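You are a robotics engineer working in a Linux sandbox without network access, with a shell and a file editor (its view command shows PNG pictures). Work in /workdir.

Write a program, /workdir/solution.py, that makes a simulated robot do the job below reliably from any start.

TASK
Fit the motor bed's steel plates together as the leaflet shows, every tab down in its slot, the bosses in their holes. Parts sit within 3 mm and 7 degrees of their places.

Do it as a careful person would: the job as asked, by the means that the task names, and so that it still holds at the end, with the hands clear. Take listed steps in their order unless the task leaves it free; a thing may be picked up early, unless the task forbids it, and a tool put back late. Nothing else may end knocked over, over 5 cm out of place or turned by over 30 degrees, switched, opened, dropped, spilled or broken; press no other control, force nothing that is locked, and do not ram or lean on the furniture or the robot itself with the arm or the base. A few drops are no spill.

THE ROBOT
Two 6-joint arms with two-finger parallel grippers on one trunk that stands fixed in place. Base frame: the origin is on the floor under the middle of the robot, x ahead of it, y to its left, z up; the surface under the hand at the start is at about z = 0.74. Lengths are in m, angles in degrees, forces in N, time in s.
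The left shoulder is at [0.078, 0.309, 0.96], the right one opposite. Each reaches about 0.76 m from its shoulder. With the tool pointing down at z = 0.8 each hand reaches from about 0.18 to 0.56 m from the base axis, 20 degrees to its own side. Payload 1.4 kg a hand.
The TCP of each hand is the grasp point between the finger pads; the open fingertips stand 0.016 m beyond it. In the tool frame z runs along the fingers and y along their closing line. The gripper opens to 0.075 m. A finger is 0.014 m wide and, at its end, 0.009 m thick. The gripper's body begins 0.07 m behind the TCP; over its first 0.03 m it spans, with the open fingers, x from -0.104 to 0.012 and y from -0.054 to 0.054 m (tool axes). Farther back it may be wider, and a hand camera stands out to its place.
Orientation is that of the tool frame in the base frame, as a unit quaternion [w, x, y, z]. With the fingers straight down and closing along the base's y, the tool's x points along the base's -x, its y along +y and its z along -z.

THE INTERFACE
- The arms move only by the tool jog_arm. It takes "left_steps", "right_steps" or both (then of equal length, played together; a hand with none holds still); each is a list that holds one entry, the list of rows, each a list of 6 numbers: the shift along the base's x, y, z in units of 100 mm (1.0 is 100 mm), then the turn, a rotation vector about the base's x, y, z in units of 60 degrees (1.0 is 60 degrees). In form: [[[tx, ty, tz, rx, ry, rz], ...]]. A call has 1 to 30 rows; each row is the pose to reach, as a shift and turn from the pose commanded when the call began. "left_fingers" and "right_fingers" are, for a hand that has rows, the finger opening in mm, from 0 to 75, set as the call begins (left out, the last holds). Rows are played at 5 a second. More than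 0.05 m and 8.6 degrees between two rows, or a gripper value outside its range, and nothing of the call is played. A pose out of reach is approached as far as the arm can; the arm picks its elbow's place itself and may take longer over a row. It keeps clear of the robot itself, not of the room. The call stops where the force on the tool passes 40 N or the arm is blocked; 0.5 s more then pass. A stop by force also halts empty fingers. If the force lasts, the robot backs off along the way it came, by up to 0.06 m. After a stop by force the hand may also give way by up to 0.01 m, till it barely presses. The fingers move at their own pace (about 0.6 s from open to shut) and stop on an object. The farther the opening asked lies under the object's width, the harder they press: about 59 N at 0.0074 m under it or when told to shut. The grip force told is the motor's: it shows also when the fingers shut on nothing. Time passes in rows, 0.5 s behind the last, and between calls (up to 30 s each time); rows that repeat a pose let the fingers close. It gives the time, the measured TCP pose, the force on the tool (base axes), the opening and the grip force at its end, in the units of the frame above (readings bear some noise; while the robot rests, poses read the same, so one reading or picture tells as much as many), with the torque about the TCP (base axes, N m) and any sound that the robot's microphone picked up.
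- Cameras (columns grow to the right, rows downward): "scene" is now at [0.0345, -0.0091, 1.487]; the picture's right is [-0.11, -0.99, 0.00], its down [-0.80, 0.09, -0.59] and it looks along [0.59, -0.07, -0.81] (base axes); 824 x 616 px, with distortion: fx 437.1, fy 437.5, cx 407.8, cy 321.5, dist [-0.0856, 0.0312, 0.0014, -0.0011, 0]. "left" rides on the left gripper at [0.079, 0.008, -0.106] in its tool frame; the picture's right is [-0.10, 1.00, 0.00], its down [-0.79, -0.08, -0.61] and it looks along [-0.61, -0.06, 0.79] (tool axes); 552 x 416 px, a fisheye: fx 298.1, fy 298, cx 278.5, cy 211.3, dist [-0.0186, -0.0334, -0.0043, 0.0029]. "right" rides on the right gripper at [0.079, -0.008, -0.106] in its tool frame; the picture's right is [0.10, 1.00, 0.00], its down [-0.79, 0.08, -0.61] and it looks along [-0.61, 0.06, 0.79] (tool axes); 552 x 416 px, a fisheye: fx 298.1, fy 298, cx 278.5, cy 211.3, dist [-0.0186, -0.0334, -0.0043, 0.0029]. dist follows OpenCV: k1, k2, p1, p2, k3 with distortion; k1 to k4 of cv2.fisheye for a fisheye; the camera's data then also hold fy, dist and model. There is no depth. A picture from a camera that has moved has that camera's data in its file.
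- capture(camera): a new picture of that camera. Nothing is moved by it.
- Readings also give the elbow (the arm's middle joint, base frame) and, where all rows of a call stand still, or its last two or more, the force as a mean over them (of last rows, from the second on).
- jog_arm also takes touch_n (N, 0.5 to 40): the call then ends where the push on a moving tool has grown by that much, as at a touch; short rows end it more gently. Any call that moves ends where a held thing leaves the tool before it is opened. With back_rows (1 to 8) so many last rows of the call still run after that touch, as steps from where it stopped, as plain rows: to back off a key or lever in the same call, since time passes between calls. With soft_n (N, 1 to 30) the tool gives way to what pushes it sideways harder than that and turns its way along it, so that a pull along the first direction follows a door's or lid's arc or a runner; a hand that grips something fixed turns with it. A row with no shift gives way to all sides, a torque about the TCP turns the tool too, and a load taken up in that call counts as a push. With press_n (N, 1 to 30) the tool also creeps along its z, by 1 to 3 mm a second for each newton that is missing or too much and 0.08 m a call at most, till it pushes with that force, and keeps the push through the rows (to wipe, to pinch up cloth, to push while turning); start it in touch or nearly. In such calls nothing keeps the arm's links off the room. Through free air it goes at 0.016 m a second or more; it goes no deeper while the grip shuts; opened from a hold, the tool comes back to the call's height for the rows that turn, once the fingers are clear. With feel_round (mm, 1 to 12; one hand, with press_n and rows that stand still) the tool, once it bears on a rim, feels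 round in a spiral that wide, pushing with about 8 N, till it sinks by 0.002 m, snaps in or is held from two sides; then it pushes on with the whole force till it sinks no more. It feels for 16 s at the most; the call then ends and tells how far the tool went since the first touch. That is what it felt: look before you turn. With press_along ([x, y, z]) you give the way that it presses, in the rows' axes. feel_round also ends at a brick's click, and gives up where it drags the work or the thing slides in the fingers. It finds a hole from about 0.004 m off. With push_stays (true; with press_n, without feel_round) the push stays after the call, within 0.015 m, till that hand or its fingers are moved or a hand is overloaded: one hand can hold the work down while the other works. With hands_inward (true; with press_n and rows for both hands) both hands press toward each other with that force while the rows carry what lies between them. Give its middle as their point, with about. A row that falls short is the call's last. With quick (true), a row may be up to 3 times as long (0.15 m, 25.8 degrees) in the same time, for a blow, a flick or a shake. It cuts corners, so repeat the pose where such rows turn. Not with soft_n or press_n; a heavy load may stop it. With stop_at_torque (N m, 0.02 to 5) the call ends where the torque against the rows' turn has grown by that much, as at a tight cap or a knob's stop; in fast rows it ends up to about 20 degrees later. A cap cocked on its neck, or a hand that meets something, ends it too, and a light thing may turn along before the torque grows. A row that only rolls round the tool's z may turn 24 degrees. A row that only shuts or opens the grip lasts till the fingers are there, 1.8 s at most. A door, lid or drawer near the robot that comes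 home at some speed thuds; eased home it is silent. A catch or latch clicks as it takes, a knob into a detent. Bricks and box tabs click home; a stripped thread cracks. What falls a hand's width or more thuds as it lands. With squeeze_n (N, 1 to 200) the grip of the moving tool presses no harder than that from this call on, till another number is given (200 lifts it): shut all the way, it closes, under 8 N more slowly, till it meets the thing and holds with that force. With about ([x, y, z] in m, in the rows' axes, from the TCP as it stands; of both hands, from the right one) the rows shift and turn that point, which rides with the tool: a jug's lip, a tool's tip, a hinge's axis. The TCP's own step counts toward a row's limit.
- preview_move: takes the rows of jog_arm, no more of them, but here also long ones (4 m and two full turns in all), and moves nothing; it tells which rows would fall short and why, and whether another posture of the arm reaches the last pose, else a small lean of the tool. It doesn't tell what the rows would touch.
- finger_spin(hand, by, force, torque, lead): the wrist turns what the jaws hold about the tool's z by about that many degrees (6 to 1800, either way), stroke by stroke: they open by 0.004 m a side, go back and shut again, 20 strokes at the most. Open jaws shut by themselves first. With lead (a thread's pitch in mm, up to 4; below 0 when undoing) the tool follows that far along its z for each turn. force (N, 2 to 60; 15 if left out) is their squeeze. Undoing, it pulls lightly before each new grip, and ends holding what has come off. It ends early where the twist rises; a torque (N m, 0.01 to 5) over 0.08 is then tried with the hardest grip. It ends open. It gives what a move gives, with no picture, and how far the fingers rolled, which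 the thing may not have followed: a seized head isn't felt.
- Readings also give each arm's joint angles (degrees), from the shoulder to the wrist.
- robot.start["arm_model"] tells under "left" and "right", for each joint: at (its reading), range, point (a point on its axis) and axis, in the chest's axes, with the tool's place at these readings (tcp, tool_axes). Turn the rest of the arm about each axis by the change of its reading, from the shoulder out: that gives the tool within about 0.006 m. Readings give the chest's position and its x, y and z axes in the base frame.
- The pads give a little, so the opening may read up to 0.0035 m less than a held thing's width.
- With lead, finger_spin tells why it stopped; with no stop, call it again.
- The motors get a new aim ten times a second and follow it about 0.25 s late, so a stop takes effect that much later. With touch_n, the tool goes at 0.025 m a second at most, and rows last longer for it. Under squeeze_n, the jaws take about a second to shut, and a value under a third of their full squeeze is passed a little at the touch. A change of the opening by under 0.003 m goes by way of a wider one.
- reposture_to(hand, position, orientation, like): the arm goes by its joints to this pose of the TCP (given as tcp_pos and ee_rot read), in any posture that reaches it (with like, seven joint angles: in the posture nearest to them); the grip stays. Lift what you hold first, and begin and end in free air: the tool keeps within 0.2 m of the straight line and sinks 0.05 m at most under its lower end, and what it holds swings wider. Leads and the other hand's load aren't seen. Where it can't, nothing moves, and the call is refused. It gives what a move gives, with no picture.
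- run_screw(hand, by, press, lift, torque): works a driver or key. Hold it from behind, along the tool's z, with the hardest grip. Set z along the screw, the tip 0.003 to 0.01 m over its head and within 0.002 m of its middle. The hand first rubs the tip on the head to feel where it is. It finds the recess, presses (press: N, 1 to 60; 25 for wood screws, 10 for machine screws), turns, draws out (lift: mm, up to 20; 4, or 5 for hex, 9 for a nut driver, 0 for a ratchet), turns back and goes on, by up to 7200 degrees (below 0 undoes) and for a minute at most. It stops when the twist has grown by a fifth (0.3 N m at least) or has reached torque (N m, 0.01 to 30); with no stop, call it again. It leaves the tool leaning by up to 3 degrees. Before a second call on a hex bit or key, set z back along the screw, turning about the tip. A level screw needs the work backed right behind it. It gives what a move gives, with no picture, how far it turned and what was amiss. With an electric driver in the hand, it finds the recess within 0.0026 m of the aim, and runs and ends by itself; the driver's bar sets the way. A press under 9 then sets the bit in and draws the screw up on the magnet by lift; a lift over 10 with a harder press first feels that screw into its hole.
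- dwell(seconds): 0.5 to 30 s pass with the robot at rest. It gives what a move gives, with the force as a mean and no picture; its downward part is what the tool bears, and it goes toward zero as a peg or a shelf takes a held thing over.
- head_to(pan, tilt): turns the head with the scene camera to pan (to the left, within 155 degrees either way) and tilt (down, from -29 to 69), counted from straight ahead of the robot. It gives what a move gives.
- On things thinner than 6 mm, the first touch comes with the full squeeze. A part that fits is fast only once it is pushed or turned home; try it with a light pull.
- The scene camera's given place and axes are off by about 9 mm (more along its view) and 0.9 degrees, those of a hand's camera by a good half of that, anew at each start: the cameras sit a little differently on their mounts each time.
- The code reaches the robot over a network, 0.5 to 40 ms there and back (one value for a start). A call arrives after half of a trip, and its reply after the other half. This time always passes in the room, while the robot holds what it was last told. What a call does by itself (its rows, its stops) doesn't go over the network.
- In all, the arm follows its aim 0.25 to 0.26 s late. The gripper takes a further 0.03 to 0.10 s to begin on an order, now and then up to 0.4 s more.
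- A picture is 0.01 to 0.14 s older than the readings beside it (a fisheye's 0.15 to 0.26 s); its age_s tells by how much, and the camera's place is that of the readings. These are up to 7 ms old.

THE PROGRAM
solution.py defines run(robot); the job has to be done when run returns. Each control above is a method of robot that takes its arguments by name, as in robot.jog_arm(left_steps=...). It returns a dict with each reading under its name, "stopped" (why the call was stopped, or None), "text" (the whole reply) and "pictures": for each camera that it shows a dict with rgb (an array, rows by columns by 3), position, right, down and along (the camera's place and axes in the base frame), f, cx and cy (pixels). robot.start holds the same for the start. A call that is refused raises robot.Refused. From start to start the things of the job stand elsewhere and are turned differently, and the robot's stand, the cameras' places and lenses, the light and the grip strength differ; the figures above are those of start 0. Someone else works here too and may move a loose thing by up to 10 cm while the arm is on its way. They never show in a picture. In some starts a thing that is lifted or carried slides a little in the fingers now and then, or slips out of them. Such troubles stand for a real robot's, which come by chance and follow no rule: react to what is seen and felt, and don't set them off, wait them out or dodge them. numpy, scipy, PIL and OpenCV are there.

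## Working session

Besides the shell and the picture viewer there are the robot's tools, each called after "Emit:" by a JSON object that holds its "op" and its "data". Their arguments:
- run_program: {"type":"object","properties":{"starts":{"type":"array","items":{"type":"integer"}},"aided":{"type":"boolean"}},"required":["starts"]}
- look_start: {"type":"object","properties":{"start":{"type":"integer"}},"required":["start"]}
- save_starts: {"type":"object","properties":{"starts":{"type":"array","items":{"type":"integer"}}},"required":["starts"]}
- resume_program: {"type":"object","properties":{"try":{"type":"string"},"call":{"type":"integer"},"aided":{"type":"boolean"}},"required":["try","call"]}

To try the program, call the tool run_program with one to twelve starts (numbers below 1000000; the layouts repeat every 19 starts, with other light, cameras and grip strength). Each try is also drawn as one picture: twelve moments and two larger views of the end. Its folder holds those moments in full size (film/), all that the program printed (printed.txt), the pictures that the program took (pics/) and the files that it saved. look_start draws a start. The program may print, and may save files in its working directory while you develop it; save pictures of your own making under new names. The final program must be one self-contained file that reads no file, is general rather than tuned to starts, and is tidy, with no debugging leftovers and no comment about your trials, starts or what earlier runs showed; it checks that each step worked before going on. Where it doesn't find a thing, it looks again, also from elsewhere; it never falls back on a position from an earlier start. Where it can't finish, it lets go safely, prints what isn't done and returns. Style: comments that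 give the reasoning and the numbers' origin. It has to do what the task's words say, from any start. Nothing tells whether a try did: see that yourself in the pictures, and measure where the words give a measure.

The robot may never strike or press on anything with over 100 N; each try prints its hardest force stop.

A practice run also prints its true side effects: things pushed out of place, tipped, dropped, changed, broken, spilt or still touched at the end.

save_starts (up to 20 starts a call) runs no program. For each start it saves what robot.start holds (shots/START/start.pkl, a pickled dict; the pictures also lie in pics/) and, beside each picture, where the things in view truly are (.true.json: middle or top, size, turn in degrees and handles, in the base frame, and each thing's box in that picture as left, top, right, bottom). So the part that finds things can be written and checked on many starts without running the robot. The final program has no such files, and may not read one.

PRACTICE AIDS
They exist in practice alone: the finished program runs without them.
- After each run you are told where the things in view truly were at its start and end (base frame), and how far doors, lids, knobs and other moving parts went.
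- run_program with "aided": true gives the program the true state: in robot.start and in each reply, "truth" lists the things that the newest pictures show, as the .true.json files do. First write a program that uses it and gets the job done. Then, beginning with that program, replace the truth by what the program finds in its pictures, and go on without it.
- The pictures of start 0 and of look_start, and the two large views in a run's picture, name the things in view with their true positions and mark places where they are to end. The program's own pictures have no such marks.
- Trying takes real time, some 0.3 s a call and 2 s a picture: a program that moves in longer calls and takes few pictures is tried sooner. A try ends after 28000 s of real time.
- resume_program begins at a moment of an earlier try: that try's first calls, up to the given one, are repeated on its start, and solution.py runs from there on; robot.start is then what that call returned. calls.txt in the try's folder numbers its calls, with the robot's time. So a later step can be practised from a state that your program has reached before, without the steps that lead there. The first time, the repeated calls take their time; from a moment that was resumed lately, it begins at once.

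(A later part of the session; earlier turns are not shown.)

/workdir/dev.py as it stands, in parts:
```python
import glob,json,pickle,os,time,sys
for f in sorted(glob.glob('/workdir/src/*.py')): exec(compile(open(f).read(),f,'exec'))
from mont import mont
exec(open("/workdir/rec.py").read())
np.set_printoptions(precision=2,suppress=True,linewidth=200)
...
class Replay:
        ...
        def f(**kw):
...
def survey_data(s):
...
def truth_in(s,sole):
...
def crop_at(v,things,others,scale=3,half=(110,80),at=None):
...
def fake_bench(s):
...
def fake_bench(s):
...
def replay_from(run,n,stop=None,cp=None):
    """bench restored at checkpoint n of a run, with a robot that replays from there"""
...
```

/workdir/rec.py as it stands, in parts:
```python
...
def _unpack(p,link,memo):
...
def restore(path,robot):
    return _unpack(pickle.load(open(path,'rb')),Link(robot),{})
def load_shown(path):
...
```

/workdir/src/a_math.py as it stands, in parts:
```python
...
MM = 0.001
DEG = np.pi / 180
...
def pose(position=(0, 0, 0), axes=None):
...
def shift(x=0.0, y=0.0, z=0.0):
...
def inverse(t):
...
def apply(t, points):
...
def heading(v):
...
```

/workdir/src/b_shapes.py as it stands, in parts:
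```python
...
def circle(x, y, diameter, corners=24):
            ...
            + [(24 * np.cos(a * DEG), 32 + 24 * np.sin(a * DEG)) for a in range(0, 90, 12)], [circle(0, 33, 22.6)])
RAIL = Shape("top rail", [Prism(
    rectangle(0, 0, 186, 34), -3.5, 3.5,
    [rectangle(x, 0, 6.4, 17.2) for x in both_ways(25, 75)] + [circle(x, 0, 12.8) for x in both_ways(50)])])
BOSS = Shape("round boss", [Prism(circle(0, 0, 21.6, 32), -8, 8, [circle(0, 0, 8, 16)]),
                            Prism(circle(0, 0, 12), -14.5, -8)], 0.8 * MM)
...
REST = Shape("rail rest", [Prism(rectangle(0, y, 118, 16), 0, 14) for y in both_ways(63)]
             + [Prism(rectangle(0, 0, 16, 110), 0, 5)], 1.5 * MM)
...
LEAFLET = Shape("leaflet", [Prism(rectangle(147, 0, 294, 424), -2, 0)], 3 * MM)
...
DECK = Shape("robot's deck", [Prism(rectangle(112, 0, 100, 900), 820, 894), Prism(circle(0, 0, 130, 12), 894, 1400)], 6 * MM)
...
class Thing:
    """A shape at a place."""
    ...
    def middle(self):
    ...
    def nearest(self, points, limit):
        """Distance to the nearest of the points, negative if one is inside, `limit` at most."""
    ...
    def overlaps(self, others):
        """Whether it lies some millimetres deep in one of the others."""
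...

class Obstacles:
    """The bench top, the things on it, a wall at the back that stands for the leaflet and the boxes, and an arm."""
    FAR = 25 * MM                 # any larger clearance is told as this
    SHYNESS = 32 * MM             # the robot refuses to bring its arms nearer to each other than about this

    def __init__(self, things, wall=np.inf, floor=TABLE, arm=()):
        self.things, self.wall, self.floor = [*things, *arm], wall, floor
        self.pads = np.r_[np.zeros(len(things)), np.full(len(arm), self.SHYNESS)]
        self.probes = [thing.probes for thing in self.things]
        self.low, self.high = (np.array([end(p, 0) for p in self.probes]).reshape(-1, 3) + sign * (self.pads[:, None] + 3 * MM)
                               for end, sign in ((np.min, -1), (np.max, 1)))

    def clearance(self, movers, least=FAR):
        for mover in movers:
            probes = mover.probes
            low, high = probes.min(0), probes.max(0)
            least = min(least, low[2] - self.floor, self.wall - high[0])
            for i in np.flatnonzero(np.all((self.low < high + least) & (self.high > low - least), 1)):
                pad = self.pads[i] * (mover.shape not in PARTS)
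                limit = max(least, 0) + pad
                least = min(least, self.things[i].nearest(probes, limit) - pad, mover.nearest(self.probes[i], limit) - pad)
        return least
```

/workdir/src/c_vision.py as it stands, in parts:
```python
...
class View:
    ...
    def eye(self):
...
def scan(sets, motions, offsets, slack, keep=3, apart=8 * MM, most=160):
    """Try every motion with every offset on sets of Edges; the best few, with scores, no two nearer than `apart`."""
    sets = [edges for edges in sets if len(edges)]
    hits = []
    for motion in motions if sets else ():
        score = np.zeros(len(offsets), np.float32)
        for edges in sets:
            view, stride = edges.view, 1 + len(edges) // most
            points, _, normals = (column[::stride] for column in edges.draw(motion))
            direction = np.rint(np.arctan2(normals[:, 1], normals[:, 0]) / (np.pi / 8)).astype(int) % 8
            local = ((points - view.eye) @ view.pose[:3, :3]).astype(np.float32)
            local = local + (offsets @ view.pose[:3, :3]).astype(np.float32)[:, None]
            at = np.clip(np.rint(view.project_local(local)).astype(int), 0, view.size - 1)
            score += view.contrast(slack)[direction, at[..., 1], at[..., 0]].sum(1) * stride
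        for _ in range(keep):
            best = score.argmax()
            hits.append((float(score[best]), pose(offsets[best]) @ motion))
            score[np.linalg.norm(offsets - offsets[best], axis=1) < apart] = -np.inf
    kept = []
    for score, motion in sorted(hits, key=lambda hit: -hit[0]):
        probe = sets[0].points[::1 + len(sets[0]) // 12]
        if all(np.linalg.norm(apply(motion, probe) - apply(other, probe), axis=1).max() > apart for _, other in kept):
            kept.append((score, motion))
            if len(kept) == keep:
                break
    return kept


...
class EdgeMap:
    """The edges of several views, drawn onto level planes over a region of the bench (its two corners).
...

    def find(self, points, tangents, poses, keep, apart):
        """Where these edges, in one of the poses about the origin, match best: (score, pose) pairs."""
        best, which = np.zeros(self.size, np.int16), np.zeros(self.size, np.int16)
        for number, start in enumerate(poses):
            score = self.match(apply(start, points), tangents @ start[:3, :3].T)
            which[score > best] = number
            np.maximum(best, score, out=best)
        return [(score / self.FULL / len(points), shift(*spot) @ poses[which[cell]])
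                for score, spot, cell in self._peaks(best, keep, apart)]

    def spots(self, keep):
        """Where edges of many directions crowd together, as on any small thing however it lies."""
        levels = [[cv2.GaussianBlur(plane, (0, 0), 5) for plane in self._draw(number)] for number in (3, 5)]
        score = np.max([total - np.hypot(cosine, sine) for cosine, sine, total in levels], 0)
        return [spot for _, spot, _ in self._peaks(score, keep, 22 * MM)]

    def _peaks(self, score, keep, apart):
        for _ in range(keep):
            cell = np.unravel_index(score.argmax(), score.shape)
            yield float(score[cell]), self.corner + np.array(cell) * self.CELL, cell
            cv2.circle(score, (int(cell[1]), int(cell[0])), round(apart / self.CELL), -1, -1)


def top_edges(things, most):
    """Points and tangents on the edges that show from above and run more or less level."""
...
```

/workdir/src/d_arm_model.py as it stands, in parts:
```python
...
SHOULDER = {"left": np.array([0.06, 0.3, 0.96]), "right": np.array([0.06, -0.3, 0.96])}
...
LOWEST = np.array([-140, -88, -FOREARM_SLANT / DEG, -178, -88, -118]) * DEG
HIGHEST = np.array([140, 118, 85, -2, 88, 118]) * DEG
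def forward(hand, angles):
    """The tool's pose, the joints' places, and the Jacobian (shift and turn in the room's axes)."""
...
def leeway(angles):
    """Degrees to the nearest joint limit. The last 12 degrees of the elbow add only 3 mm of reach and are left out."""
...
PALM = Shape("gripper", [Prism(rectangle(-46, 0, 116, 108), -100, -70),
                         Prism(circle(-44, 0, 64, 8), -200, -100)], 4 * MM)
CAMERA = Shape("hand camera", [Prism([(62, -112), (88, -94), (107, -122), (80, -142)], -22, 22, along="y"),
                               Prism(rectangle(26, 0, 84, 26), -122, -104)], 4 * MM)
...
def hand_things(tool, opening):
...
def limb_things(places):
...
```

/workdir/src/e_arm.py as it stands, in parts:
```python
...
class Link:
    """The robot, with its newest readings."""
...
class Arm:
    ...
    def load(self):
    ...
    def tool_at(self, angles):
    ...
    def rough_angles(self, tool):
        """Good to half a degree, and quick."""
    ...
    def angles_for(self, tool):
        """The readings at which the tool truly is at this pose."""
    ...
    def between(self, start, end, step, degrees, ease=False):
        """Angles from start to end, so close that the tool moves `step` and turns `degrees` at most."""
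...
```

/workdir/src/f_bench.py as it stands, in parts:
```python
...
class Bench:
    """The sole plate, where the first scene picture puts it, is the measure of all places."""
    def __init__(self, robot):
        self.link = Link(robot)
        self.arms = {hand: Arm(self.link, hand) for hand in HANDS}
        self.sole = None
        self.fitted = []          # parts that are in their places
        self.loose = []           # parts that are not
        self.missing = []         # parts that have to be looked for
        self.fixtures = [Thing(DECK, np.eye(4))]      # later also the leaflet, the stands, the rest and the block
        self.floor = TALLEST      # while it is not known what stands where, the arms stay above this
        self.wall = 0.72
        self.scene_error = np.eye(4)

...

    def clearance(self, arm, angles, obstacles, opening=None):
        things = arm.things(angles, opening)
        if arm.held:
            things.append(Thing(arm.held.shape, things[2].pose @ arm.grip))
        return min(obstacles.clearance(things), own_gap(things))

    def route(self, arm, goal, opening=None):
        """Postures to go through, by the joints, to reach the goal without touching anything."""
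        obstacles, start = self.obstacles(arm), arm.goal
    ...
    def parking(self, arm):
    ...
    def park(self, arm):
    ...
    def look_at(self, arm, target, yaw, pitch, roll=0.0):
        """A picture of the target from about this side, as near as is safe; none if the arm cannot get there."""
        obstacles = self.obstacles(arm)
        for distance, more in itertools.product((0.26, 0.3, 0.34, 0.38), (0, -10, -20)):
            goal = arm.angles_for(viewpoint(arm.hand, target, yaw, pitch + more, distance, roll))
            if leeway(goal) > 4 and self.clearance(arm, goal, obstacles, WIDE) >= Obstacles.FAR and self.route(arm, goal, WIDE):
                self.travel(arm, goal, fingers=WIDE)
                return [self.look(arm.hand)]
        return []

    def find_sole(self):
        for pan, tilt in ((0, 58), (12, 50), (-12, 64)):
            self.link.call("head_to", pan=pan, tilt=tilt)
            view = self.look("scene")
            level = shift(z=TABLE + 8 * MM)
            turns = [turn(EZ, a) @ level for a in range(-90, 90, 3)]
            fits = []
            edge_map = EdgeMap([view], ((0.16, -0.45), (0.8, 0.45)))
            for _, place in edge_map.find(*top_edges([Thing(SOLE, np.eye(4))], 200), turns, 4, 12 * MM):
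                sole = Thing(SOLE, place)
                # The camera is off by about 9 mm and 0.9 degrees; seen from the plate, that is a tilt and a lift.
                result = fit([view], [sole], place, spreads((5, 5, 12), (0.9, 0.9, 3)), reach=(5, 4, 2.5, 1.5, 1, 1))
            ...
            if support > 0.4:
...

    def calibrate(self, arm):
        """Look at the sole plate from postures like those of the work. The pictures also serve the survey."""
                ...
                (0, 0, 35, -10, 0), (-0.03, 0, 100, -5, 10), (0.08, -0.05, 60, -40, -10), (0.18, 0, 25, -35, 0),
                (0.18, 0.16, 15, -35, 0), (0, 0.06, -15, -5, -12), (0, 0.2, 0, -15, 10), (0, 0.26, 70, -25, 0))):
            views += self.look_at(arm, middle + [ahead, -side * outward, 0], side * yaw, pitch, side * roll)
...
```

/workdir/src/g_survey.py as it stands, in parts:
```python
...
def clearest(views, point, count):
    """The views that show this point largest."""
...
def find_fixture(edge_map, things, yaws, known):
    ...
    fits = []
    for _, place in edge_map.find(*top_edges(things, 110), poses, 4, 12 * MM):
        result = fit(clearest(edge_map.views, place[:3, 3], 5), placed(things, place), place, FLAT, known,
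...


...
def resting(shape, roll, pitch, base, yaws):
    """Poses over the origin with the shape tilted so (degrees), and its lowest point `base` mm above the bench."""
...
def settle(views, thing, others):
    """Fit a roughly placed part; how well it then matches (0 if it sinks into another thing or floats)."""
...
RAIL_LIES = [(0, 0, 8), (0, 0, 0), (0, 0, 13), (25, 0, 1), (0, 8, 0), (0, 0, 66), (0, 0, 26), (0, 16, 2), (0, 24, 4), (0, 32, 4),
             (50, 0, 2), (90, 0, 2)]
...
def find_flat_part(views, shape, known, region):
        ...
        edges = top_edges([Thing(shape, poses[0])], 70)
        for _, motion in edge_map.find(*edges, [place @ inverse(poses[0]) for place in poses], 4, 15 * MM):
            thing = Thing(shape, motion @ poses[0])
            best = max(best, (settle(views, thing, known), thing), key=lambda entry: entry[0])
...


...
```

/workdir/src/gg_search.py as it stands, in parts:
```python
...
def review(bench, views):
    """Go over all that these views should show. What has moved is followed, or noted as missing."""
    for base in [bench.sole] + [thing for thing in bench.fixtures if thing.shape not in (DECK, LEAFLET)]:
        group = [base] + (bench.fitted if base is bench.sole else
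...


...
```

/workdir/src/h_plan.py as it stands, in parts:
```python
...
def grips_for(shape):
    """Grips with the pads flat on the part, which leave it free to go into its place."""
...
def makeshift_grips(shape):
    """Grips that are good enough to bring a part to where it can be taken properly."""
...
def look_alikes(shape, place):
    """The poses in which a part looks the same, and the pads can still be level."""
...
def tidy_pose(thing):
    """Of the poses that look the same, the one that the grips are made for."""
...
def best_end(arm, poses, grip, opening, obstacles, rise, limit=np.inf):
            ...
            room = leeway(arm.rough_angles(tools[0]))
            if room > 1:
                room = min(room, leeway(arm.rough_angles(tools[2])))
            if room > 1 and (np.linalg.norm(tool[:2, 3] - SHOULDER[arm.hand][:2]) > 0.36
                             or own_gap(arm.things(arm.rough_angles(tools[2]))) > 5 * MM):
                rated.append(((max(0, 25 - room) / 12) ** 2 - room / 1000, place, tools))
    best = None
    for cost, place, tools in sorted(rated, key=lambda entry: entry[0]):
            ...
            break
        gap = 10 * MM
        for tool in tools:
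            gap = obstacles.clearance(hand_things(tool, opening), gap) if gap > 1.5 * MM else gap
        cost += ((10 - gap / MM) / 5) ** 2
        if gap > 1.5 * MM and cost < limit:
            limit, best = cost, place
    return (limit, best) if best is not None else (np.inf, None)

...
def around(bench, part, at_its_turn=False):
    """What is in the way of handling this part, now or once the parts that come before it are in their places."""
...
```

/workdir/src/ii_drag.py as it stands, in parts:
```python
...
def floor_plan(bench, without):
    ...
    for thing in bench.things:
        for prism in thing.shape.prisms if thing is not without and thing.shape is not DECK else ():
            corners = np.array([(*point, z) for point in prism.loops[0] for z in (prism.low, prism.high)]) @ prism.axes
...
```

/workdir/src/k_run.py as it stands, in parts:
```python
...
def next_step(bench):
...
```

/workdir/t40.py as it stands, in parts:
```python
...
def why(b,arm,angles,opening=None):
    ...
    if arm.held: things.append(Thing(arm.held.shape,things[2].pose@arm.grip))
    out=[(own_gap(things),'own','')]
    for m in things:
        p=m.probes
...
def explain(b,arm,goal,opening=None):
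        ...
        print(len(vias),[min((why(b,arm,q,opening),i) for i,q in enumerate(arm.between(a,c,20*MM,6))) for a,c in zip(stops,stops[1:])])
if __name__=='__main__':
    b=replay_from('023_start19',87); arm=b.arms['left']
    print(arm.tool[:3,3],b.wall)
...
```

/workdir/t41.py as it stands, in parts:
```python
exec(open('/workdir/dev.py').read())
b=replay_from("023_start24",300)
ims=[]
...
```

View /workdir/v/a.png

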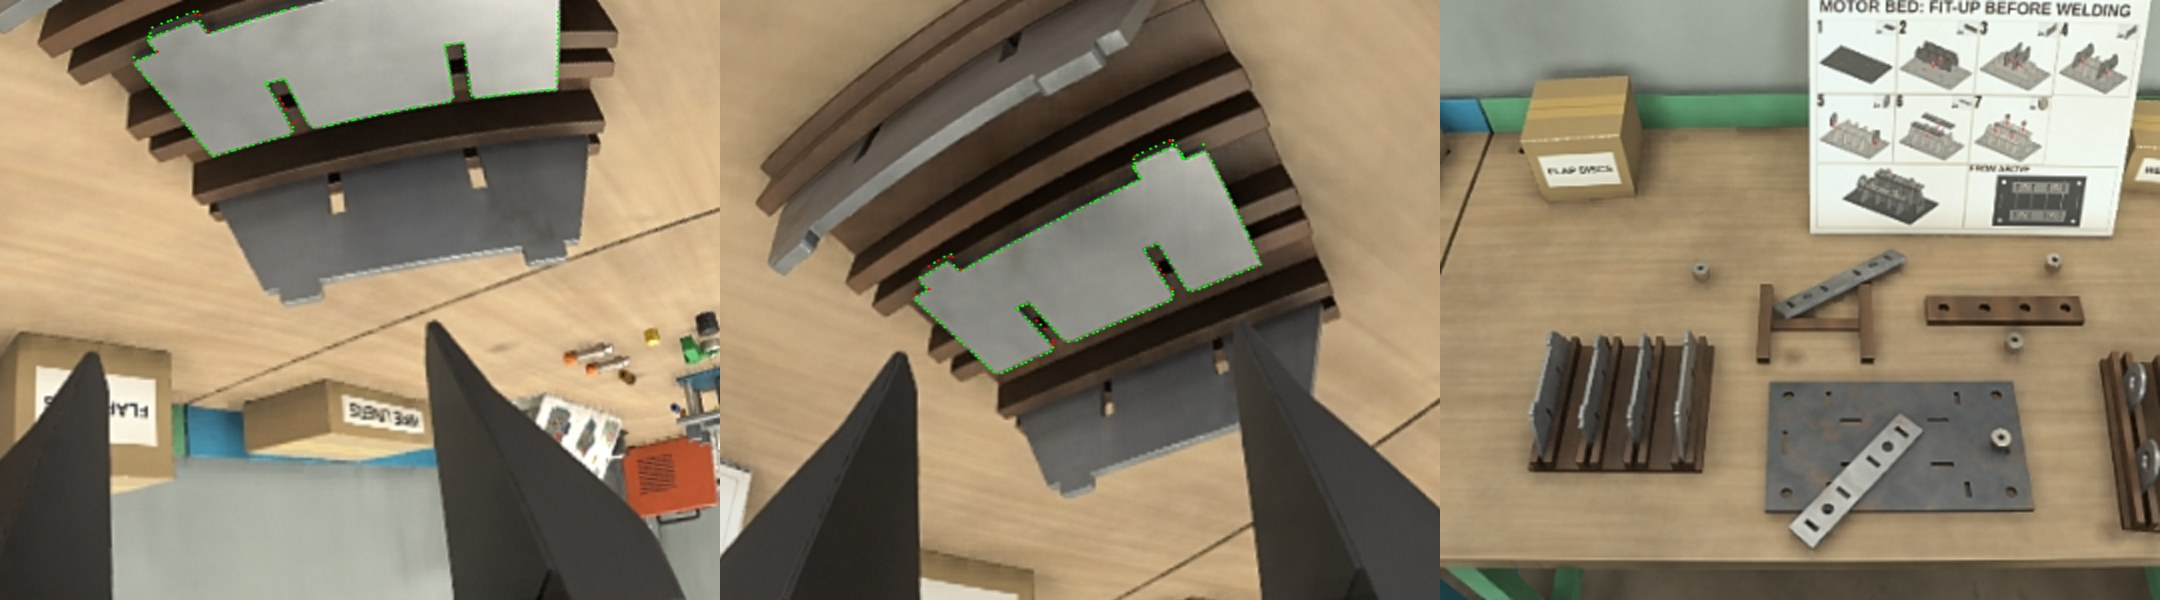

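```bash
cd /workdir && cp -r src v/src_023 && cat > ed.py <<'EOF'
def sub(f,a,b,n=1):
    p='/workdir/src/'+f if not f.startswith('/') else f; s=open(p).read()
    assert s.count(a)>=1, 'not found: '+a[:60]
    assert n!=1 or s.count(a)==1, 'ambiguous: '+a[:60]
    open(p,'w').write(s.replace(a,b))
def redef(f,name,new):
    """replace a top-level def/class or a method (name 'Class.method')"""
    import ast
    p='/workdir/src/'+f; s=open(p).read(); node=ast.parse(s)
    for part in name.split('.'): node=[n for n in node.body if getattr(n,'name',None)==part][0]
    L=s.split('\n'); a=min([node.lineno]+[d.lineno for d in node.decorator_list])-1
    new=new.strip('\n')
    open(p,'w').write('\n'.join(L[:a]+(new.split('\n') if new else [])+L[node.end_lineno+(0 if new else 1+('.' not in name)):]))
EOF
python3 - <<'EOF'
from ed import *
redef('d_arm_model.py','own_gap','''
def own_gap(hand, angles):
    """How far the hand is from where the robot would stop it for its deck or its upper arm. It goes by the readings."""
    tool, places, _ = forward(hand, angles)
    upper_arm, deck = limb_things(places)[0], Thing(DECK, np.eye(4))
    probes = apply(tool, np.vstack([PALM.probes, CAMERA.probes]))
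    return min(upper_arm.nearest(probes, 0.05) - 10 * MM, deck.nearest(probes, 0.04))
''')
redef('f_bench.py','Bench.clearance','''
    def clearance(self, arm, angles, obstacles, opening=None):
        things = arm.things(angles, opening)
        del things[4]             # the upper arm is always near the deck that it stands on, and near nothing else
        if arm.held:
            things.append(Thing(arm.held.shape, things[2].pose @ arm.grip))
        return min(obstacles.clearance(things), own_gap(arm.hand, angles))
''')
redef('f_bench.py','Bench.route','''
    def route(self, arm, goal, opening=None, rooms=(20 * MM, 8 * MM)):
        """Postures to go through, by the joints, to reach the goal with as much room as can be had."""
        obstacles, start = self.obstacles(arm), arm.goal
        ends = [(arm.tool_at(end)[:3, 3], self.clearance(arm, end, obstacles, opening) - 2 * MM) for end in (start, goal)]

        def clear(angles, room):  # an end may be tight; the room has to grow with the distance from it
            at = arm.tool_at(angles)[:3, 3]
            need = min(room, *(gap + 0.12 * np.linalg.norm(at - end) for end, gap in ends))
            return self.clearance(arm, angles, obstacles, opening) >= need

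        def lifted(angles, up, back):
            angles = arm.angles_for(shift(z=up) @ arm.tool_at(angles) @ shift(z=-back))
            return np.clip(angles, LOWEST + np.array([3, 3, 14, 3, 3, 3]) * DEG, HIGHEST - 3 * DEG)
        detours = [[]]
        for by in ((0.04, 0), (0.1, 0), (0.05, 0.08)):
            first, last = lifted(start, *by), lifted(goal, *by)
            detours += [[first], [last], [first, last], [first, lifted((first + last) / 2, 0.05, 0), last]]
        detours.append([first, self.parking(arm), last])
        for room, vias in itertools.product(rooms, detours):
            stops = [start, *vias, goal]
            if all(clear(angles, room) for a, b in zip(stops, stops[1:]) for angles in arm.between(a, b, 20 * MM, 6)):
                return stops[1:]
        return None
''')
sub('h_plan.py','''            if room > 1:
                room = min(room, leeway(arm.rough_angles(tools[2])))
            if room > 1 and (np.linalg.norm(tool[:2, 3] - SHOULDER[arm.hand][:2]) > 0.36
                             or own_gap(arm.things(arm.rough_angles(tools[2]))) > 5 * MM):
                rated.append(((max(0, 25 - room) / 12) ** 2 - room / 1000, place, tools))
''','''            if room > 1:
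                room = min(room, leeway(arm.rough_angles(tools[2])))
            if room > 1:
                rated.append(((max(0, 25 - room) / 12) ** 2 - room / 1000, place, tools))
''')
sub('h_plan.py','''        gap = 10 * MM
        for tool in tools:
''','''        gap = 10 * MM
        if tools[0][0, 3] < 0.42:     # near the robot; when the hand presses, its command lies some 12 mm lower
            for tool in (shift(z=-15 * MM) @ tools[0], *tools):
                gap = min(gap, own_gap(arm.hand, arm.rough_angles(tool)) - 2 * MM)
        for tool in tools:
''')
EOF
grep -n own_gap src/*.py; cat > t43.py <<'EOF'
exec(open('/workdir/t40.py').read().split("if __name__")[0].replace("own_gap(things)","own_gap(arm.hand,angles)").replace("for m in things:","for m in things[:4]+things[5:]:"))
class Done(BaseException): pass
def follow(*a,**k): raise Done()
for run,n in [('023_start19',87),('023_start24',313),('023_start20',None),('023_start28',None),('023_start35',None),('023_start37',None),('023_start22',215)]:
    cps=sorted(int(os.path.basename(f)[2:-4]) for f in glob.glob('runs/%s/cp*.pkl'%run))
    n=n or cps[-1]
    b=replay_from(run,n); r0=b.route
    def route(arm,goal,opening=None,**k):
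        t=time.time(); r=r0(arm,goal,opening,**k); print(run,'route',None if r is None else len(r),round(time.time()-t,2))
        if r is None: explain(b,arm,goal,opening)
        return r
    b.route=route
    for a in b.arms.values(): a.follow=follow; a.aim_known=True
    b.park=lambda arm:(b.route(arm,b.parking(arm)) if np.abs(arm.goal-b.parking(arm)).max()>DEG else None)
    try: next_step(b)
    except Done: pass
    except Trouble as t: print(t)
EOF
python3 t43.py 2>&1 | sed 's/np.float64//g' | cut -c1-200
```

```text
src/d_arm_model.py:117:def own_gap(hand, angles):
src/f_bench.py:61:        return min(obstacles.clearance(things), own_gap(arm.hand, angles))
src/h_plan.py:129:                gap = min(gap, own_gap(arm.hand, arm.rough_angles(tool)) - 2 * MM)
TAKE long rib right -0.03 [1.74 0.00 -45.97 0.00 -10.00 0.00]
023_start19 route 1 0.21
023_start19 route 1 0.18
023_start24 route 4 0.48
DRAG left -45 [672.30 264.56 -126.38 -991.98] [567.85 369.01 411.04 -911.62]
023_start20 route 1 0.19
DRAG left -45 [710.32 206.22 40.50 -999.18] [693.10 352.79 65.22 -997.87]
023_start28 route 1 0.16
DRAG left 45 [754.85 168.48 45.08 -998.98] [751.33 301.19 84.66 -996.41]
023_start35 route 1 0.23
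DRAG left -45 [622.95 257.92 45.47 -998.97] [569.92 310.96 309.45 -950.92]
023_start37 route 1 0.14
TAKE sloped end rib left 1.29 [12.00 0.00 -45.00 0.00 0.00 0.00]
023_start22 route 1 0.18
023_start22 route 1 0.19
```

```bash
cd /workdir && sed -i "s#glob.glob('/workdir/src/\*.py')#glob.glob(os.environ.get('SRC','/workdir/src')+'/*.py')#" dev.py && cat > t44.py <<'EOF'
exec(open('/workdir/dev.py').read())
rr=Replay('/workdir/runs/023_start30'); b=Bench(rr)
for arm in b.arms.values(): b.park(arm)
views=[b.find_sole()]
for arm in b.arms.values(): views+=b.calibrate(arm)
pickle.dump((b.sole.pose,[(v.picture,v.pose,v.usable,v.anchored) for v in views]),open('v/survey30.pkl','wb'))
print(len(views),[v.anchored for v in views])
EOF
SRC=/workdir/v/src_023 python3 t44.py; cat > t45.py <<'EOF'
exec(open('/workdir/dev.py').read())
sole,views=survey_data(30); b=replay_from('023_start30',29)
known=b.things
for t in known:
    if t.shape is REST: print('rest',t.pose[:3,3],heading(t.pose[:3,0]))
T=[t for t in truth_in(11,b.sole) if t['name']=='top rail'][1]; print(T['p'])
em=EdgeMap(views,b.region,known)
for lie in RAIL_LIES[:5]:
    poses=resting(RAIL,*lie,range(0,360,4)); edges=top_edges([Thing(RAIL,poses[0])],70)
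    for sc,m in em.find(*edges,[p@inverse(poses[0]) for p in poses],4,15*MM):
        t=Thing(RAIL,m@poses[0]); d=np.linalg.norm(t.middle-T['p'])
        if d<0.03:
            s=settle(views,t,known); print(lie,round(sc,2),t.middle*1000,t.pose[2,:3],heading(t.pose[:3,0]),s,t.overlaps(known),Obstacles(known).clearance([t]))
            if lie[0]==25: cv2.imwrite('v/a.png',np.hstack([crop_at(v,[t],known,scale=2) for v in clearest(views,t.middle,4)]))
EOF
python3 t45.py
```

```text
11 [False, True, True, True, True, True, True, True, True, True, True]
rest [0.58 0.   0.74] -0.22477520817547492Traceback (most recent call last):
  File "/workdir/t45.py", line 6, in <module>
    T=[t for t in truth_in(11,b.sole) if t['name']=='top rail'][1]; print(T['p'])
                  ~~~~~~~~^^^^^^^^^^^
  File "<string>", line 82, in truth_in
IndexError: list index out of range
```

```bash
cd /workdir && sed -i "s/^T=\[t for t in truth_in.*/T={'p':np.array([0.658,-0.028,0.75])+np.r_[[t for t in b.loose if t.shape is RAIL][0].middle[:2]-[0.379,-0.041],0]}; print(T)/" t45.py && python3 t45.py
```

```text
rest [0.58 0.   0.74] -0.22477520817547492
{'p': array([ 0.64, -0.03,  0.75])}
```

```bash
cd /workdir && cat > t45.py <<'EOF'
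exec(open('/workdir/dev.py').read())
sole,views=survey_data(30); b=replay_from('023_start30',29)
known=b.things; print(b.wall,[t.pose[:3,3] for t in known if t.shape is LEAFLET])
p=np.array([0.64,-0.03,0.75])
em=EdgeMap(views,b.region,known)
for lie in RAIL_LIES[:5]:
    poses=resting(RAIL,*lie,range(0,360,4)); edges=top_edges([Thing(RAIL,poses[0])],70)
    print(lie,[(round(sc,2),(m@poses[0])[:2,3].round(3)) for sc,m in em.find(*edges,[p@inverse(poses[0]) for p in poses],4,15*MM)])
t=Thing(RAIL,shift(*p[:2])@resting(RAIL,25,0,1,[122+180])[0])
ims=[]
for v in clearest(views,t.middle,5):
    m=em.masks[views.index(v)]; v.rgb=(v.rgb*(0.4+0.6*m[...,None])).astype(np.uint8); ims.append(crop_at(v,[t],known,scale=2,half=(90,70)))
cv2.imwrite('v/a.png',np.hstack(ims))
EOF
python3 t45.py
```

```text
0.7833292314654328 [array([ 0.74, -0.2 ,  0.74])]
(0, 0, 8) [(0.45, array([ 0.37, -0.04])), (0.28, array([ 0.35, -0.03])), (0.28, array([ 0.33, -0.01])), (0.27, array([ 0.4 , -0.08]))]
(0, 0, 0) [(0.33, array([ 0.37, -0.04])), (0.21, array([ 0.38, -0.06])), (0.2, array([ 0.33, -0.01])), (0.2, array([ 0.35, -0.03]))]
(0, 0, 13) [(0.37, array([ 0.36, -0.04])), (0.23, array([ 0.35, -0.03])), (0.22, array([ 0.38, -0.06])), (0.22, array([ 0.33, -0.01]))]
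(25, 0, 1) [(0.36, array([ 0.37, -0.04])), (0.24, array([ 0.33, -0.01])), (0.23, array([ 0.35, -0.03])), (0.22, array([ 0.38, -0.06]))]
(0, 8, 0) [(0.29, array([ 0.37, -0.05])), (0.21, array([ 0.35, -0.03])), (0.2, array([ 0.33, -0.01])), (0.19, array([ 0.4 , -0.08]))]
```

View /workdir/v/a.png

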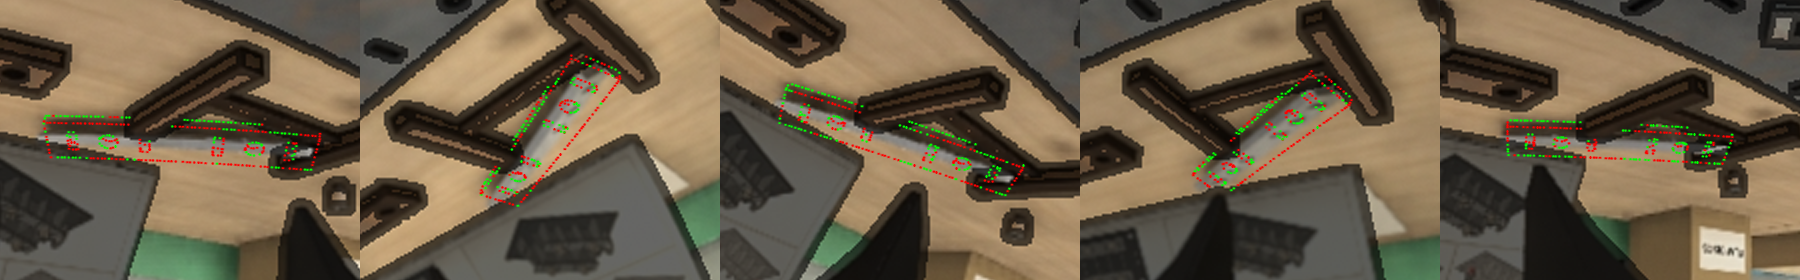

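```bash
cd /workdir && cat > t45.py <<'EOF'
exec(open('/workdir/dev.py').read())
sole,views=survey_data(30); b=replay_from('023_start30',29)
known=b.things; r=[t for t in b.loose if t.shape is RAIL][0]; print(r.pose)
em=EdgeMap(views,b.region,known); ims=[]
for v in views:
    m=em.masks[views.index(v)]; v.rgb=(v.rgb*(0.4+0.6*m[...,None])).astype(np.uint8); ims.append(crop_at(v,[r],known,scale=1,half=(130,110)))
ims.append(ims[0]*0)
cv2.imwrite('v/a.png',np.vstack([np.hstack(ims[:6]),np.hstack(ims[6:12])]))
EOF
python3 t45.py
```

```text
[[-0.74 -0.67 -0.    0.37]
 [ 0.67 -0.74 -0.   -0.04]
 [-0.   -0.    1.    0.75]
 [ 0.    0.    0.    1.  ]]
```

View /workdir/v/a.png

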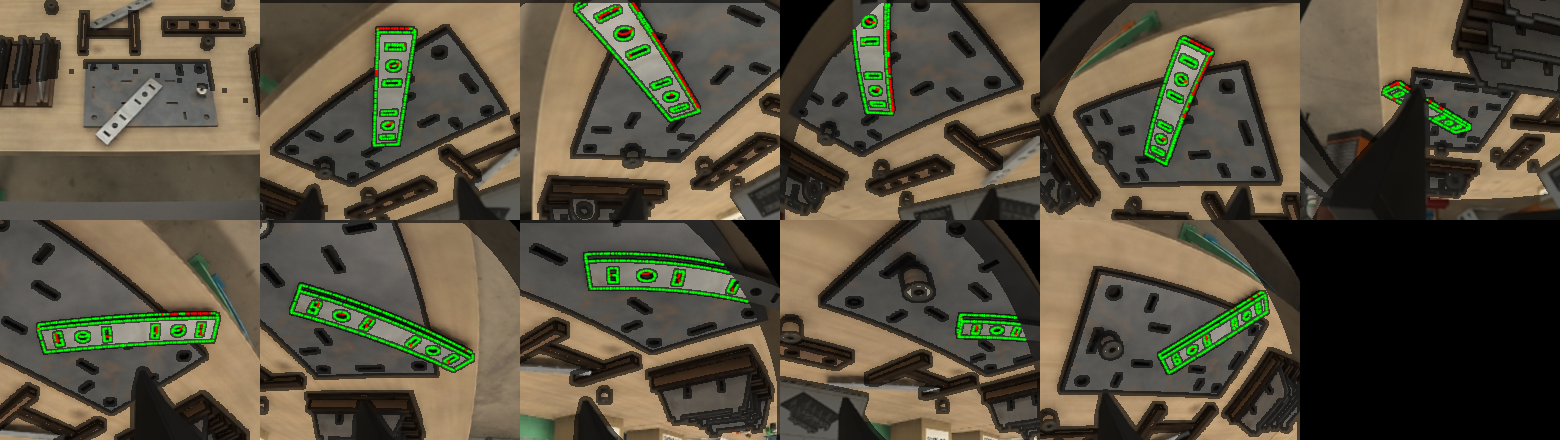

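```bash
cd /workdir && grep -n DECK src/*.py | cut -c1-170; python3 - <<'EOF'
from ed import *
sub('b_shapes.py','''class Obstacles:
    """The bench top, the things on it, a wall at the back that stands for the leaflet and the boxes, and an arm."""''','''BODY = Thing(DECK, np.eye(4))


class Obstacles:
    """The bench top, the things on it, a wall at the back that stands for the leaflet and the boxes, and the robot."""''')
sub('b_shapes.py','''[*things, *arm], wall, floor
        self.pads = np.r_[np.zeros(len(things)), np''','''[BODY, *things, *arm], wall, floor
        self.pads = np.r_[np.zeros(1 + len(things)), np''')
sub('d_arm_model.py','''    upper_arm, deck = limb_things(places)[0], Thing(DECK, np.eye(4))
''','')
sub('d_arm_model.py','min(upper_arm.nearest(probes, 0.05) - 10 * MM, deck.nearest(probes, 0.04))','min(limb_things(places)[0].nearest(probes, 0.05) - 10 * MM, BODY.nearest(probes, 0.04))')
sub('f_bench.py','self.fixtures = [Thing(DECK, np.eye(4))]      # later also the leaflet, the stands, the rest and the block','self.fixtures = []        # the leaflet, the stands, the rest and the block')
sub('gg_search.py','thing.shape not in (DECK, LEAFLET)','thing.shape is not LEAFLET')
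sub('ii_drag.py','if thing is not without and thing.shape is not DECK else','if thing is not without else')
sub('/workdir/rec.py','''    return _unpack(pickle.load(open(path,'rb')),Link(robot),{})''','''    b=_unpack(pickle.load(open(path,'rb')),Link(robot),{}); b.fixtures=[t for t in b.fixtures if t.shape is not DECK]
    for o,fresh in [(t,Thing(t.shape,t.pose)) for t in b.things+b.missing]+[(a,Arm(b.link,a.hand)) for a in b.arms.values()]+[(b,Bench(robot))]:
        for k,v in fresh.__dict__.items(): o.__dict__.setdefault(k,v)
    return b''')
EOF
cat > t45.py <<'EOF'
exec(open('/workdir/dev.py').read())
sole,views=survey_data(30); b=replay_from('023_start30',29)
known=[t for t in b.things if t.shape is not BOSS]
p=np.array([0.64,-0.03,0.75])
em=EdgeMap(views,b.region,known)
for lie in RAIL_LIES[:5]:
    poses=resting(RAIL,*lie,range(0,360,4)); edges=top_edges([Thing(RAIL,poses[0])],70)
    print(lie,[(round(sc,2),(m@poses[0])[:2,3].round(3)) for sc,m in em.find(*edges,[p@inverse(poses[0]) for p in poses],4,15*MM)])
    for sc,m in em.find(*edges,[p@inverse(poses[0]) for p in poses],4,15*MM):
        t=Thing(RAIL,m@poses[0]); d=np.linalg.norm(t.middle-p)
        if d<0.03:
            s=settle(views,t,known); print('  ',round(sc,2),t.middle*1000,t.pose[2,:3],heading(t.pose[:3,0]),s,t.overlaps(known),Obstacles(known).clearance([t]))
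EOF
python3 t45.py
```

```text
src/b_shapes.py:173:DECK = Shape("robot's deck", [Prism(rectangle(112, 0, 100, 900), 820, 894), Prism(circle(0, 0, 130, 12), 894, 1400)], 6 * MM)
src/d_arm_model.py:120:    upper_arm, deck = limb_things(places)[0], Thing(DECK, np.eye(4))
src/f_bench.py:35:        self.fixtures = [Thing(DECK, np.eye(4))]      # later also the leaflet, the stands, the rest and the block
src/gg_search.py:55:    for base in [bench.sole] + [thing for thing in bench.fixtures if thing.shape not in (DECK, LEAFLET)]:
src/ii_drag.py:53:        for prism in thing.shape.prisms if thing is not without and thing.shape is not DECK else ():
(0, 0, 8) [(0.17, array([0.46, 0.3 ])), (0.15, array([0.55, 0.52])), (0.15, array([ 0.24, -0.52])), (0.15, array([ 0.23, -0.49]))]
(0, 0, 0) [(0.17, array([ 0.29, -0.06])), (0.17, array([ 0.29, -0.12])), (0.17, array([ 0.29, -0.09])), (0.17, array([ 0.29, -0.16]))]
(0, 0, 13) [(0.15, array([ 0.22, -0.46])), (0.15, array([ 0.22, -0.49])), (0.15, array([ 0.24, -0.52])), (0.14, array([ 0.23, -0.5 ]))]
(25, 0, 1) [(0.2, array([0.56, 0.48])), (0.2, array([0.54, 0.48])), (0.2, array([0.57, 0.48])), (0.19, array([0.52, 0.48]))]
(0, 8, 0) [(0.12, array([0.25, 0.34])), (0.12, array([ 0.22, -0.47])), (0.12, array([ 0.23, -0.51])), (0.12, array([ 0.29, -0.14]))]
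```

```bash
cd /workdir && cat > t45.py <<'EOF'
exec(open('/workdir/dev.py').read())
sole,views=survey_data(30); b=replay_from('023_start30',29)
known=[t for t in b.things if t.shape is not BOSS]
p=np.array([0.64,-0.03,0.75])
for name,V in (('all',views),('scene',views[:1])):
  em=EdgeMap(V,np.array([p[:2]-0.13,p[:2]+0.13]),known)
  for lie in RAIL_LIES[:5]:
    poses=resting(RAIL,*lie,range(0,360,4)); edges=top_edges([Thing(RAIL,poses[0])],70)
    for sc,m in em.find(*edges,[p@inverse(poses[0]) for p in poses],1,15*MM):
        t=Thing(RAIL,m@poses[0]); m0=t.middle*1000
        s=settle(views,t,known); print(name,lie,round(sc,2),m0,t.middle*1000,t.pose[2,:3],round(heading(t.pose[:3,0])),round(s,2),t.overlaps(known),round(1000*Obstacles(known).clearance([t]),1))
        if lie[0]==25: cv2.imwrite('v/a.png',np.hstack([crop_at(v,[t],known,scale=2,half=(80,70)) for v in clearest(views,t.middle,5)+views[:1]]))
print([np.round(v.eye,2) for v in views])
EOF
python3 t45.py
```

```text
all (0, 0, 8) 0.15 [642.  -31.  751.5] [646.26 -35.71 746.81] [0.01 0.24 0.97] 123 0.0 True -3.4
all (0, 0, 0) 0.13 [630.  -43.  743.5] [632.28 -41.47 744.21] [-0.    0.01  1.  ] -57 0.0 True -6.5
all (0, 0, 13) 0.13 [631.5 -35.5 756.5] [636.29 -37.2  752.53] [-0.05  0.31  0.95] 124 0.34 False -2.4
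all (25, 0, 1) 0.17 [643.5  -31.   751.36] [645.11 -32.02 750.95] [-0.    0.4   0.92] 122 0.62 False -0.3
all (0, 8, 0) 0.1 [634.5  -29.5  756.41] [634.2  -29.56 753.41] [-0.12  0.22  0.97] 125 0.0 True -4.6
scene (0, 0, 8) 0.14 [643.5 -31.  751.5] [646.38 -35.45 746.84] [0.01 0.23 0.97] 123 0.0 False -3.0
scene (0, 0, 0) 0.13 [651.  -31.  743.5] [644.11 -32.3  744.95] [0.   0.33 0.94] 123 0.0 False -4.4
scene (0, 0, 13) 0.13 [640.5 -31.  756.5] [644.8  -31.78 751.39] [-0.    0.38  0.93] 122 0.61 False -0.2
scene (25, 0, 1) 0.15 [643.5  -32.5  751.36] [645.03 -31.99 751.05] [-0.    0.39  0.92] 122 0.61 False -0.3
scene (0, 8, 0) 0.11 [642.   -38.5  756.41] [646.27 -42.68 749.8 ] [-0.12 -0.27  0.96] -51 0.0 True -8.7
[array([ 0.01, -0.  ,  1.48]), array([0.16, 0.09, 0.99]), array([0.27, 0.13, 0.93]), array([0.28, 0.17, 0.96]), array([0.23, 0.17, 0.99]), array([0.33, 0.41, 0.99]), array([ 0.25, -0.22,  0.98]), array([ 0.3 , -0.27,  0.92]), array([ 0.31, -0.23,  0.89]), array([ 0.29, -0.34,  0.89]), array([ 0.24, -0.35,  0.99])]
```

View /workdir/v/a.png

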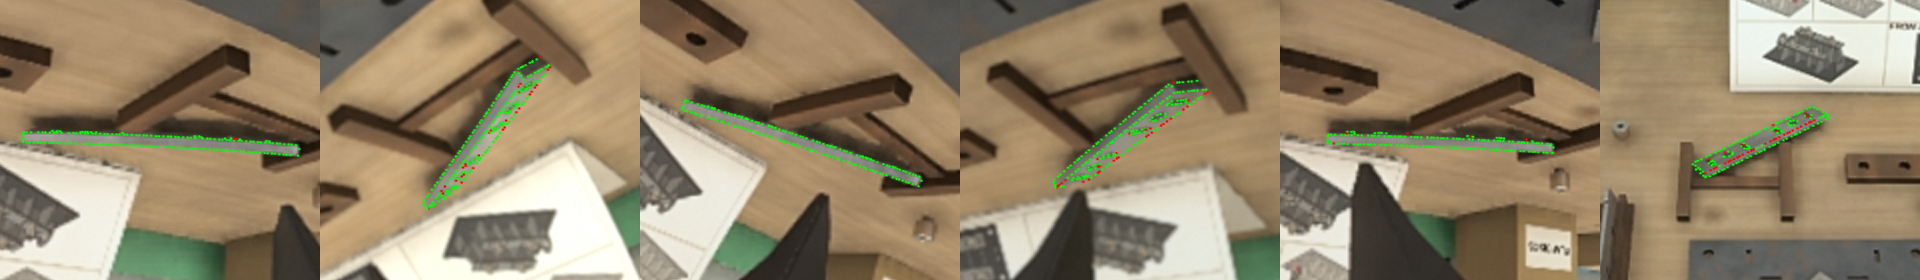

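```bash
cd /workdir && python3 - <<'EOF'
from ed import *
sub('c_vision.py','''        for _ in range(keep):
            cell = np.unravel_index(score.argmax(), score.shape)
            yield float(score[cell]), self.corner + np.array(cell) * self.CELL, cell
            cv2.circle(score, (int(cell[1]), int(cell[0])), round(apart / self.CELL), -1, -1)''','''        """The best cells; each keeps the later ones off by its entry in `apart`."""
        for radius in apart:
            cell = np.unravel_index(score.argmax(), score.shape)
            yield float(score[cell]), self.corner + np.array(cell) * self.CELL, cell
            cv2.circle(score, (int(cell[1]), int(cell[0])), round(radius / self.CELL), -1, -1)''')
sub('c_vision.py','def _peaks(self, score, keep, apart):','def _peaks(self, score, apart):')
sub('c_vision.py','self._peaks(score, keep, 22 * MM)','self._peaks(score, [22 * MM] * keep)')
sub('c_vision.py','self._peaks(best, keep, apart)','self._peaks(best, apart)')
sub('c_vision.py','def find(self, points, tangents, poses, keep, apart):','def find(self, points, tangents, poses, apart=(12 * MM,) * 4):')
sub('f_bench.py','turns, 4, 12 * MM):','turns):')
sub('g_survey.py','poses, 4, 12 * MM):','poses):')
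sub('g_survey.py','''        for _, motion in edge_map.find(*edges, [place @ inverse(poses[0]) for place in poses], 4, 15 * MM):
''','''        # A row of holes also matches one hole further on, and a long edge of anything matches all along itself.
        for _, motion in edge_map.find(*edges, [place @ inverse(poses[0]) for place in poses], [15 * MM] * 2 + [0.07] * 6):
''')
sub('f_bench.py','''        for distance, more in itertools.product((0.26, 0.3, 0.34, 0.38), (0, -10, -20)):
''','''        options = itertools.product((0.26, 0.3, 0.34, 0.38), (0, -10, -20, -30))
        for distance, more in sorted(options, key=lambda option: option[0] - 0.005 * option[1]):
''')
sub('f_bench.py','''(0.18, 0.16, 15, -35, 0), (0, 0.06, -15, -5, -12)''','''(0.25, 0.05, 20, -5, 0), (0.2, 0.22, 10, -15, 0), (0, 0.06, -15, -5, -12)''')
EOF
cat t36.py; cat > t46.py <<'EOF'
exec(open('/workdir/dev.py').read())
b=fake_bench(10)
t=min((t for t in b.loose if t.shape is BOSS),key=lambda t:t.middle[0]); tidy_pose(t); print(t.pose, b.sole.pose[:3,3],b.sole.probes[:,0].min())
for u in b.things:
    d=u.nearest(t.probes,0.05)
    if d<0.05 and u is not t: print(u.shape.name,d)
ob=around(b,t)
for arm in b.arms.values():
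  for g in grips_for(BOSS)+makeshift_grips(BOSS):
    for p in look_alikes(BOSS,t.pose):
        tool=p@g.tool
        if tool[2,2]<-0.6 and g.cost<1.5: print(arm.hand,tool[:3,2],tool[:3,0],arm.rough_angles(tool)/DEG,round(leeway(arm.rough_angles(tool))),[round(1000*ob.clearance([x])) for x in hand_things(tool,0.03)],round(1000*own_gap(arm.hand,arm.rough_angles(tool))))
EOF
python3 t46.py | head -40
```

```text
# dry run of the whole job's planning: take/put_down/drag/set_in just teleport
exec(open('t30.py').read().split('if __name__')[0])
def d(p): return '%s%s%d:%.0f'%(p.thing.shape.name[-4].upper(),p.arm.hand[0],-round(np.arctan2(p.grip.tool[0,2],-p.grip.tool[2,2])/DEG),p.cost)
def take(b,p):
    p.thing.pose=p.start; p.arm.held=p.thing; p.arm.grip=inverse(p.grip.tool); p.thing.tried.append((p.arm.hand,p.grip.tool))
    if p.thing.shape not in PLATES or p.cost>4: out.append(d(p))
def put_down(b,arm,goal): t=arm.held; t.pose=goal; arm.held=None; out[-1]+='>%.2f,%.2f%s'%(*goal[:2,3],'L'*int(lying(t)))
def set_in(b,arm,home):
    t=arm.held; t.pose=home; arm.held=None; assert accept(b,t,home)
    if len(b.fitted) in (1,8): out.append('|')
def drag(b,t,pointer,path): t.pose=trailing(path[:11][-1]); out.append('DRAG%s%d/%d'%(pointer.arm.hand[0],pointer.spin,len(path)))
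for s in map(int,sys.argv[1:]):
    b=fake_bench(s); b.fixtures=[t for t in b.fixtures if t.shape is not DECK]+[Thing(DECK,np.eye(4))]; t0=time.process_time(); out=[]
    try:
        for n in range(40):
            if open_places(b): next_step(b)
    except Trouble as e: out.append('FAIL %s %s'%(e,[(t.middle.round(2),int(lying(t))) for t in b.loose]))
    print(s,*out,'%.0fs'%(time.process_time()-t0),flush=True)
[[-0.    0.11 -0.99  0.23]
 [ 0.    0.99  0.11 -0.06]
 [ 1.    0.   -0.    0.75]
 [ 0.    0.    0.    1.  ]] [0.34 0.04 0.75] 0.25258805303499954
sole plate 0.013455893788873168
left [ 0.76 -0.08 -0.64] [ 0.64 -0.07  0.77] [-90.07  51.37  23.07 -79.72  48.66 -99.83] 18 [-29, -29, -27, -30] -28
left [ 0.64 -0.07 -0.77] [ 0.76 -0.08  0.64] [ -87.48   46.62   23.34  -75.01   38.49 -101.54] 16 [-9, -9, -37, -28] -37
left [ 0.78 -0.09 -0.61] [-0.61  0.07 -0.79] [-82.    40.04  25.25 -80.44  48.77  67.57] 39 [2, 2, -36, -25] -37
left [ 0.26 -0.03 -0.97] [ 0.96 -0.1   0.26] [ -77.99   40.58   17.84  -60.58   13.3  -108.92] 9 [3, 3, -35, 13] -36
left [ 0.26 -0.03 -0.97] [-0.96  0.1  -0.26] [-66.76  42.92   7.01 -54.62  12.08  59.62] 53 [3, 3, 18, -35] -36
left [ 0. -0. -1.] [ 0.99 -0.11  0.  ] [ -71.89   41.87   10.18  -49.19   -0.88 -114.47] 4 [-11, -11, -35, 25] -36
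left [ 0. -0. -1.] [-0.99  0.11 -0.  ] [-61.45  50.18  -5.44 -41.74  -0.84  55.08] 40 [5, 5, 25, -30] -31
left [-0.26  0.03 -0.97] [ 0.96 -0.1  -0.26] [ -66.01   47.17   -1.03  -35.35  -13.69 -121.35] -3 [-21, -16, -20, 25] -25
left [-0.26  0.03 -0.97] [-0.96  0.1   0.26] [-57.06  60.96 -21.87 -26.27 -12.28  49.58] 24 [0, 0, 25, -2] -3
left [-0.5   0.05 -0.87] [ 0.86 -0.09 -0.5 ] [ -60.82   56.63  -16.6   -18.16  -24.65 -129.82] -12 [2, 2, 9, 25] 5
left [-0.5   0.05 -0.87] [-0.86  0.09  0.5 ] [-53.69  77.09 -46.85  -5.48 -22.14  42.92] 3 [-4, -4, 18, 25] 35
left [-0.7   0.08 -0.71] [ 0.7  -0.08 -0.71] [ -56.56   71.56  -39.91    4.57  -33.34 -140.17] -22 [2, 2, 25, 15] 39
left [-0.7   0.08 -0.71] [-0.7   0.08  0.71] [-51.33  96.03 -75.75  18.6  -30.36  34.78] -21 [-18, -18, -8, 25] 40
right [ 0.76 -0.08 -0.64] [ 0.64 -0.07  0.77] [ 91.97  43.33  49.46 -81.47 -48.68  74.4 ] 36 [-29, -29, -27, -30] -34
right [ 0.64 -0.07 -0.77] [ 0.76 -0.08  0.64] [ 87.98  35.27  53.11 -83.2  -39.29  81.54] 32 [-9, -9, -37, -28] -37
right [ 0.78 -0.09 -0.61] [-0.61  0.07 -0.79] [ 79.22  24.38  56.36 -84.46 -51.27 -85.9 ] 29 [2, 2, -36, -25] -37
right [ 0.26 -0.03 -0.97] [ 0.96 -0.1   0.26] [ 72.61  21.11  54.49 -77.01 -14.19  98.63] 19 [3, 3, -35, 13] -37
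right [ 0.26 -0.03 -0.97] [-0.96  0.1  -0.26] [ 54.3   19.61  47.9  -73.27 -12.61 -62.62] 37 [3, 3, 18, -35] -37
right [ 0. -0. -1.] [ 0.99 -0.11  0.  ] [ 62.56  19.35  50.03 -67.86   0.52 108.35] 10 [-11, -11, -35, 25] -37
right [ 0. -0. -1.] [-0.99  0.11 -0.  ] [ 46.21  26.03  39.19 -63.53   0.44 -55.3 ] 46 [5, 5, 25, -30] -36
right [-0.26  0.03 -0.97] [ 0.96 -0.1  -0.26] [ 53.14  23.11  42.28 -56.09  13.41 118.71] -1 [-21, -16, -20, 25] -33
right [-0.26  0.03 -0.97] [-0.96  0.1   0.26] [ 39.93  35.58  28.44 -51.85  11.24 -47.95] 50 [0, 0, 25, -2] -8
right [-0.5   0.05 -0.87] [ 0.86 -0.09 -0.5 ] [ 45.28  31.38  31.8  -41.86  23.61 129.87] -12 [2, 2, 9, 25] -3
right [-0.5   0.05 -0.87] [-0.86  0.09  0.5 ] [ 35.4   47.29  16.   -38.28  19.93 -40.25] 36 [-4, -4, 18, 25] 28
right [-0.7   0.08 -0.71] [ 0.7  -0.08 -0.71] [ 39.24  42.87  19.16 -25.34  30.87 141.76] -24 [2, 2, 25, 15] 31
right [-0.7   0.08 -0.71] [-0.7   0.08  0.71] [ 32.37  60.56   2.   -22.83  26.74 -31.97] 21 [-18, -18, -8, 25] 40
```

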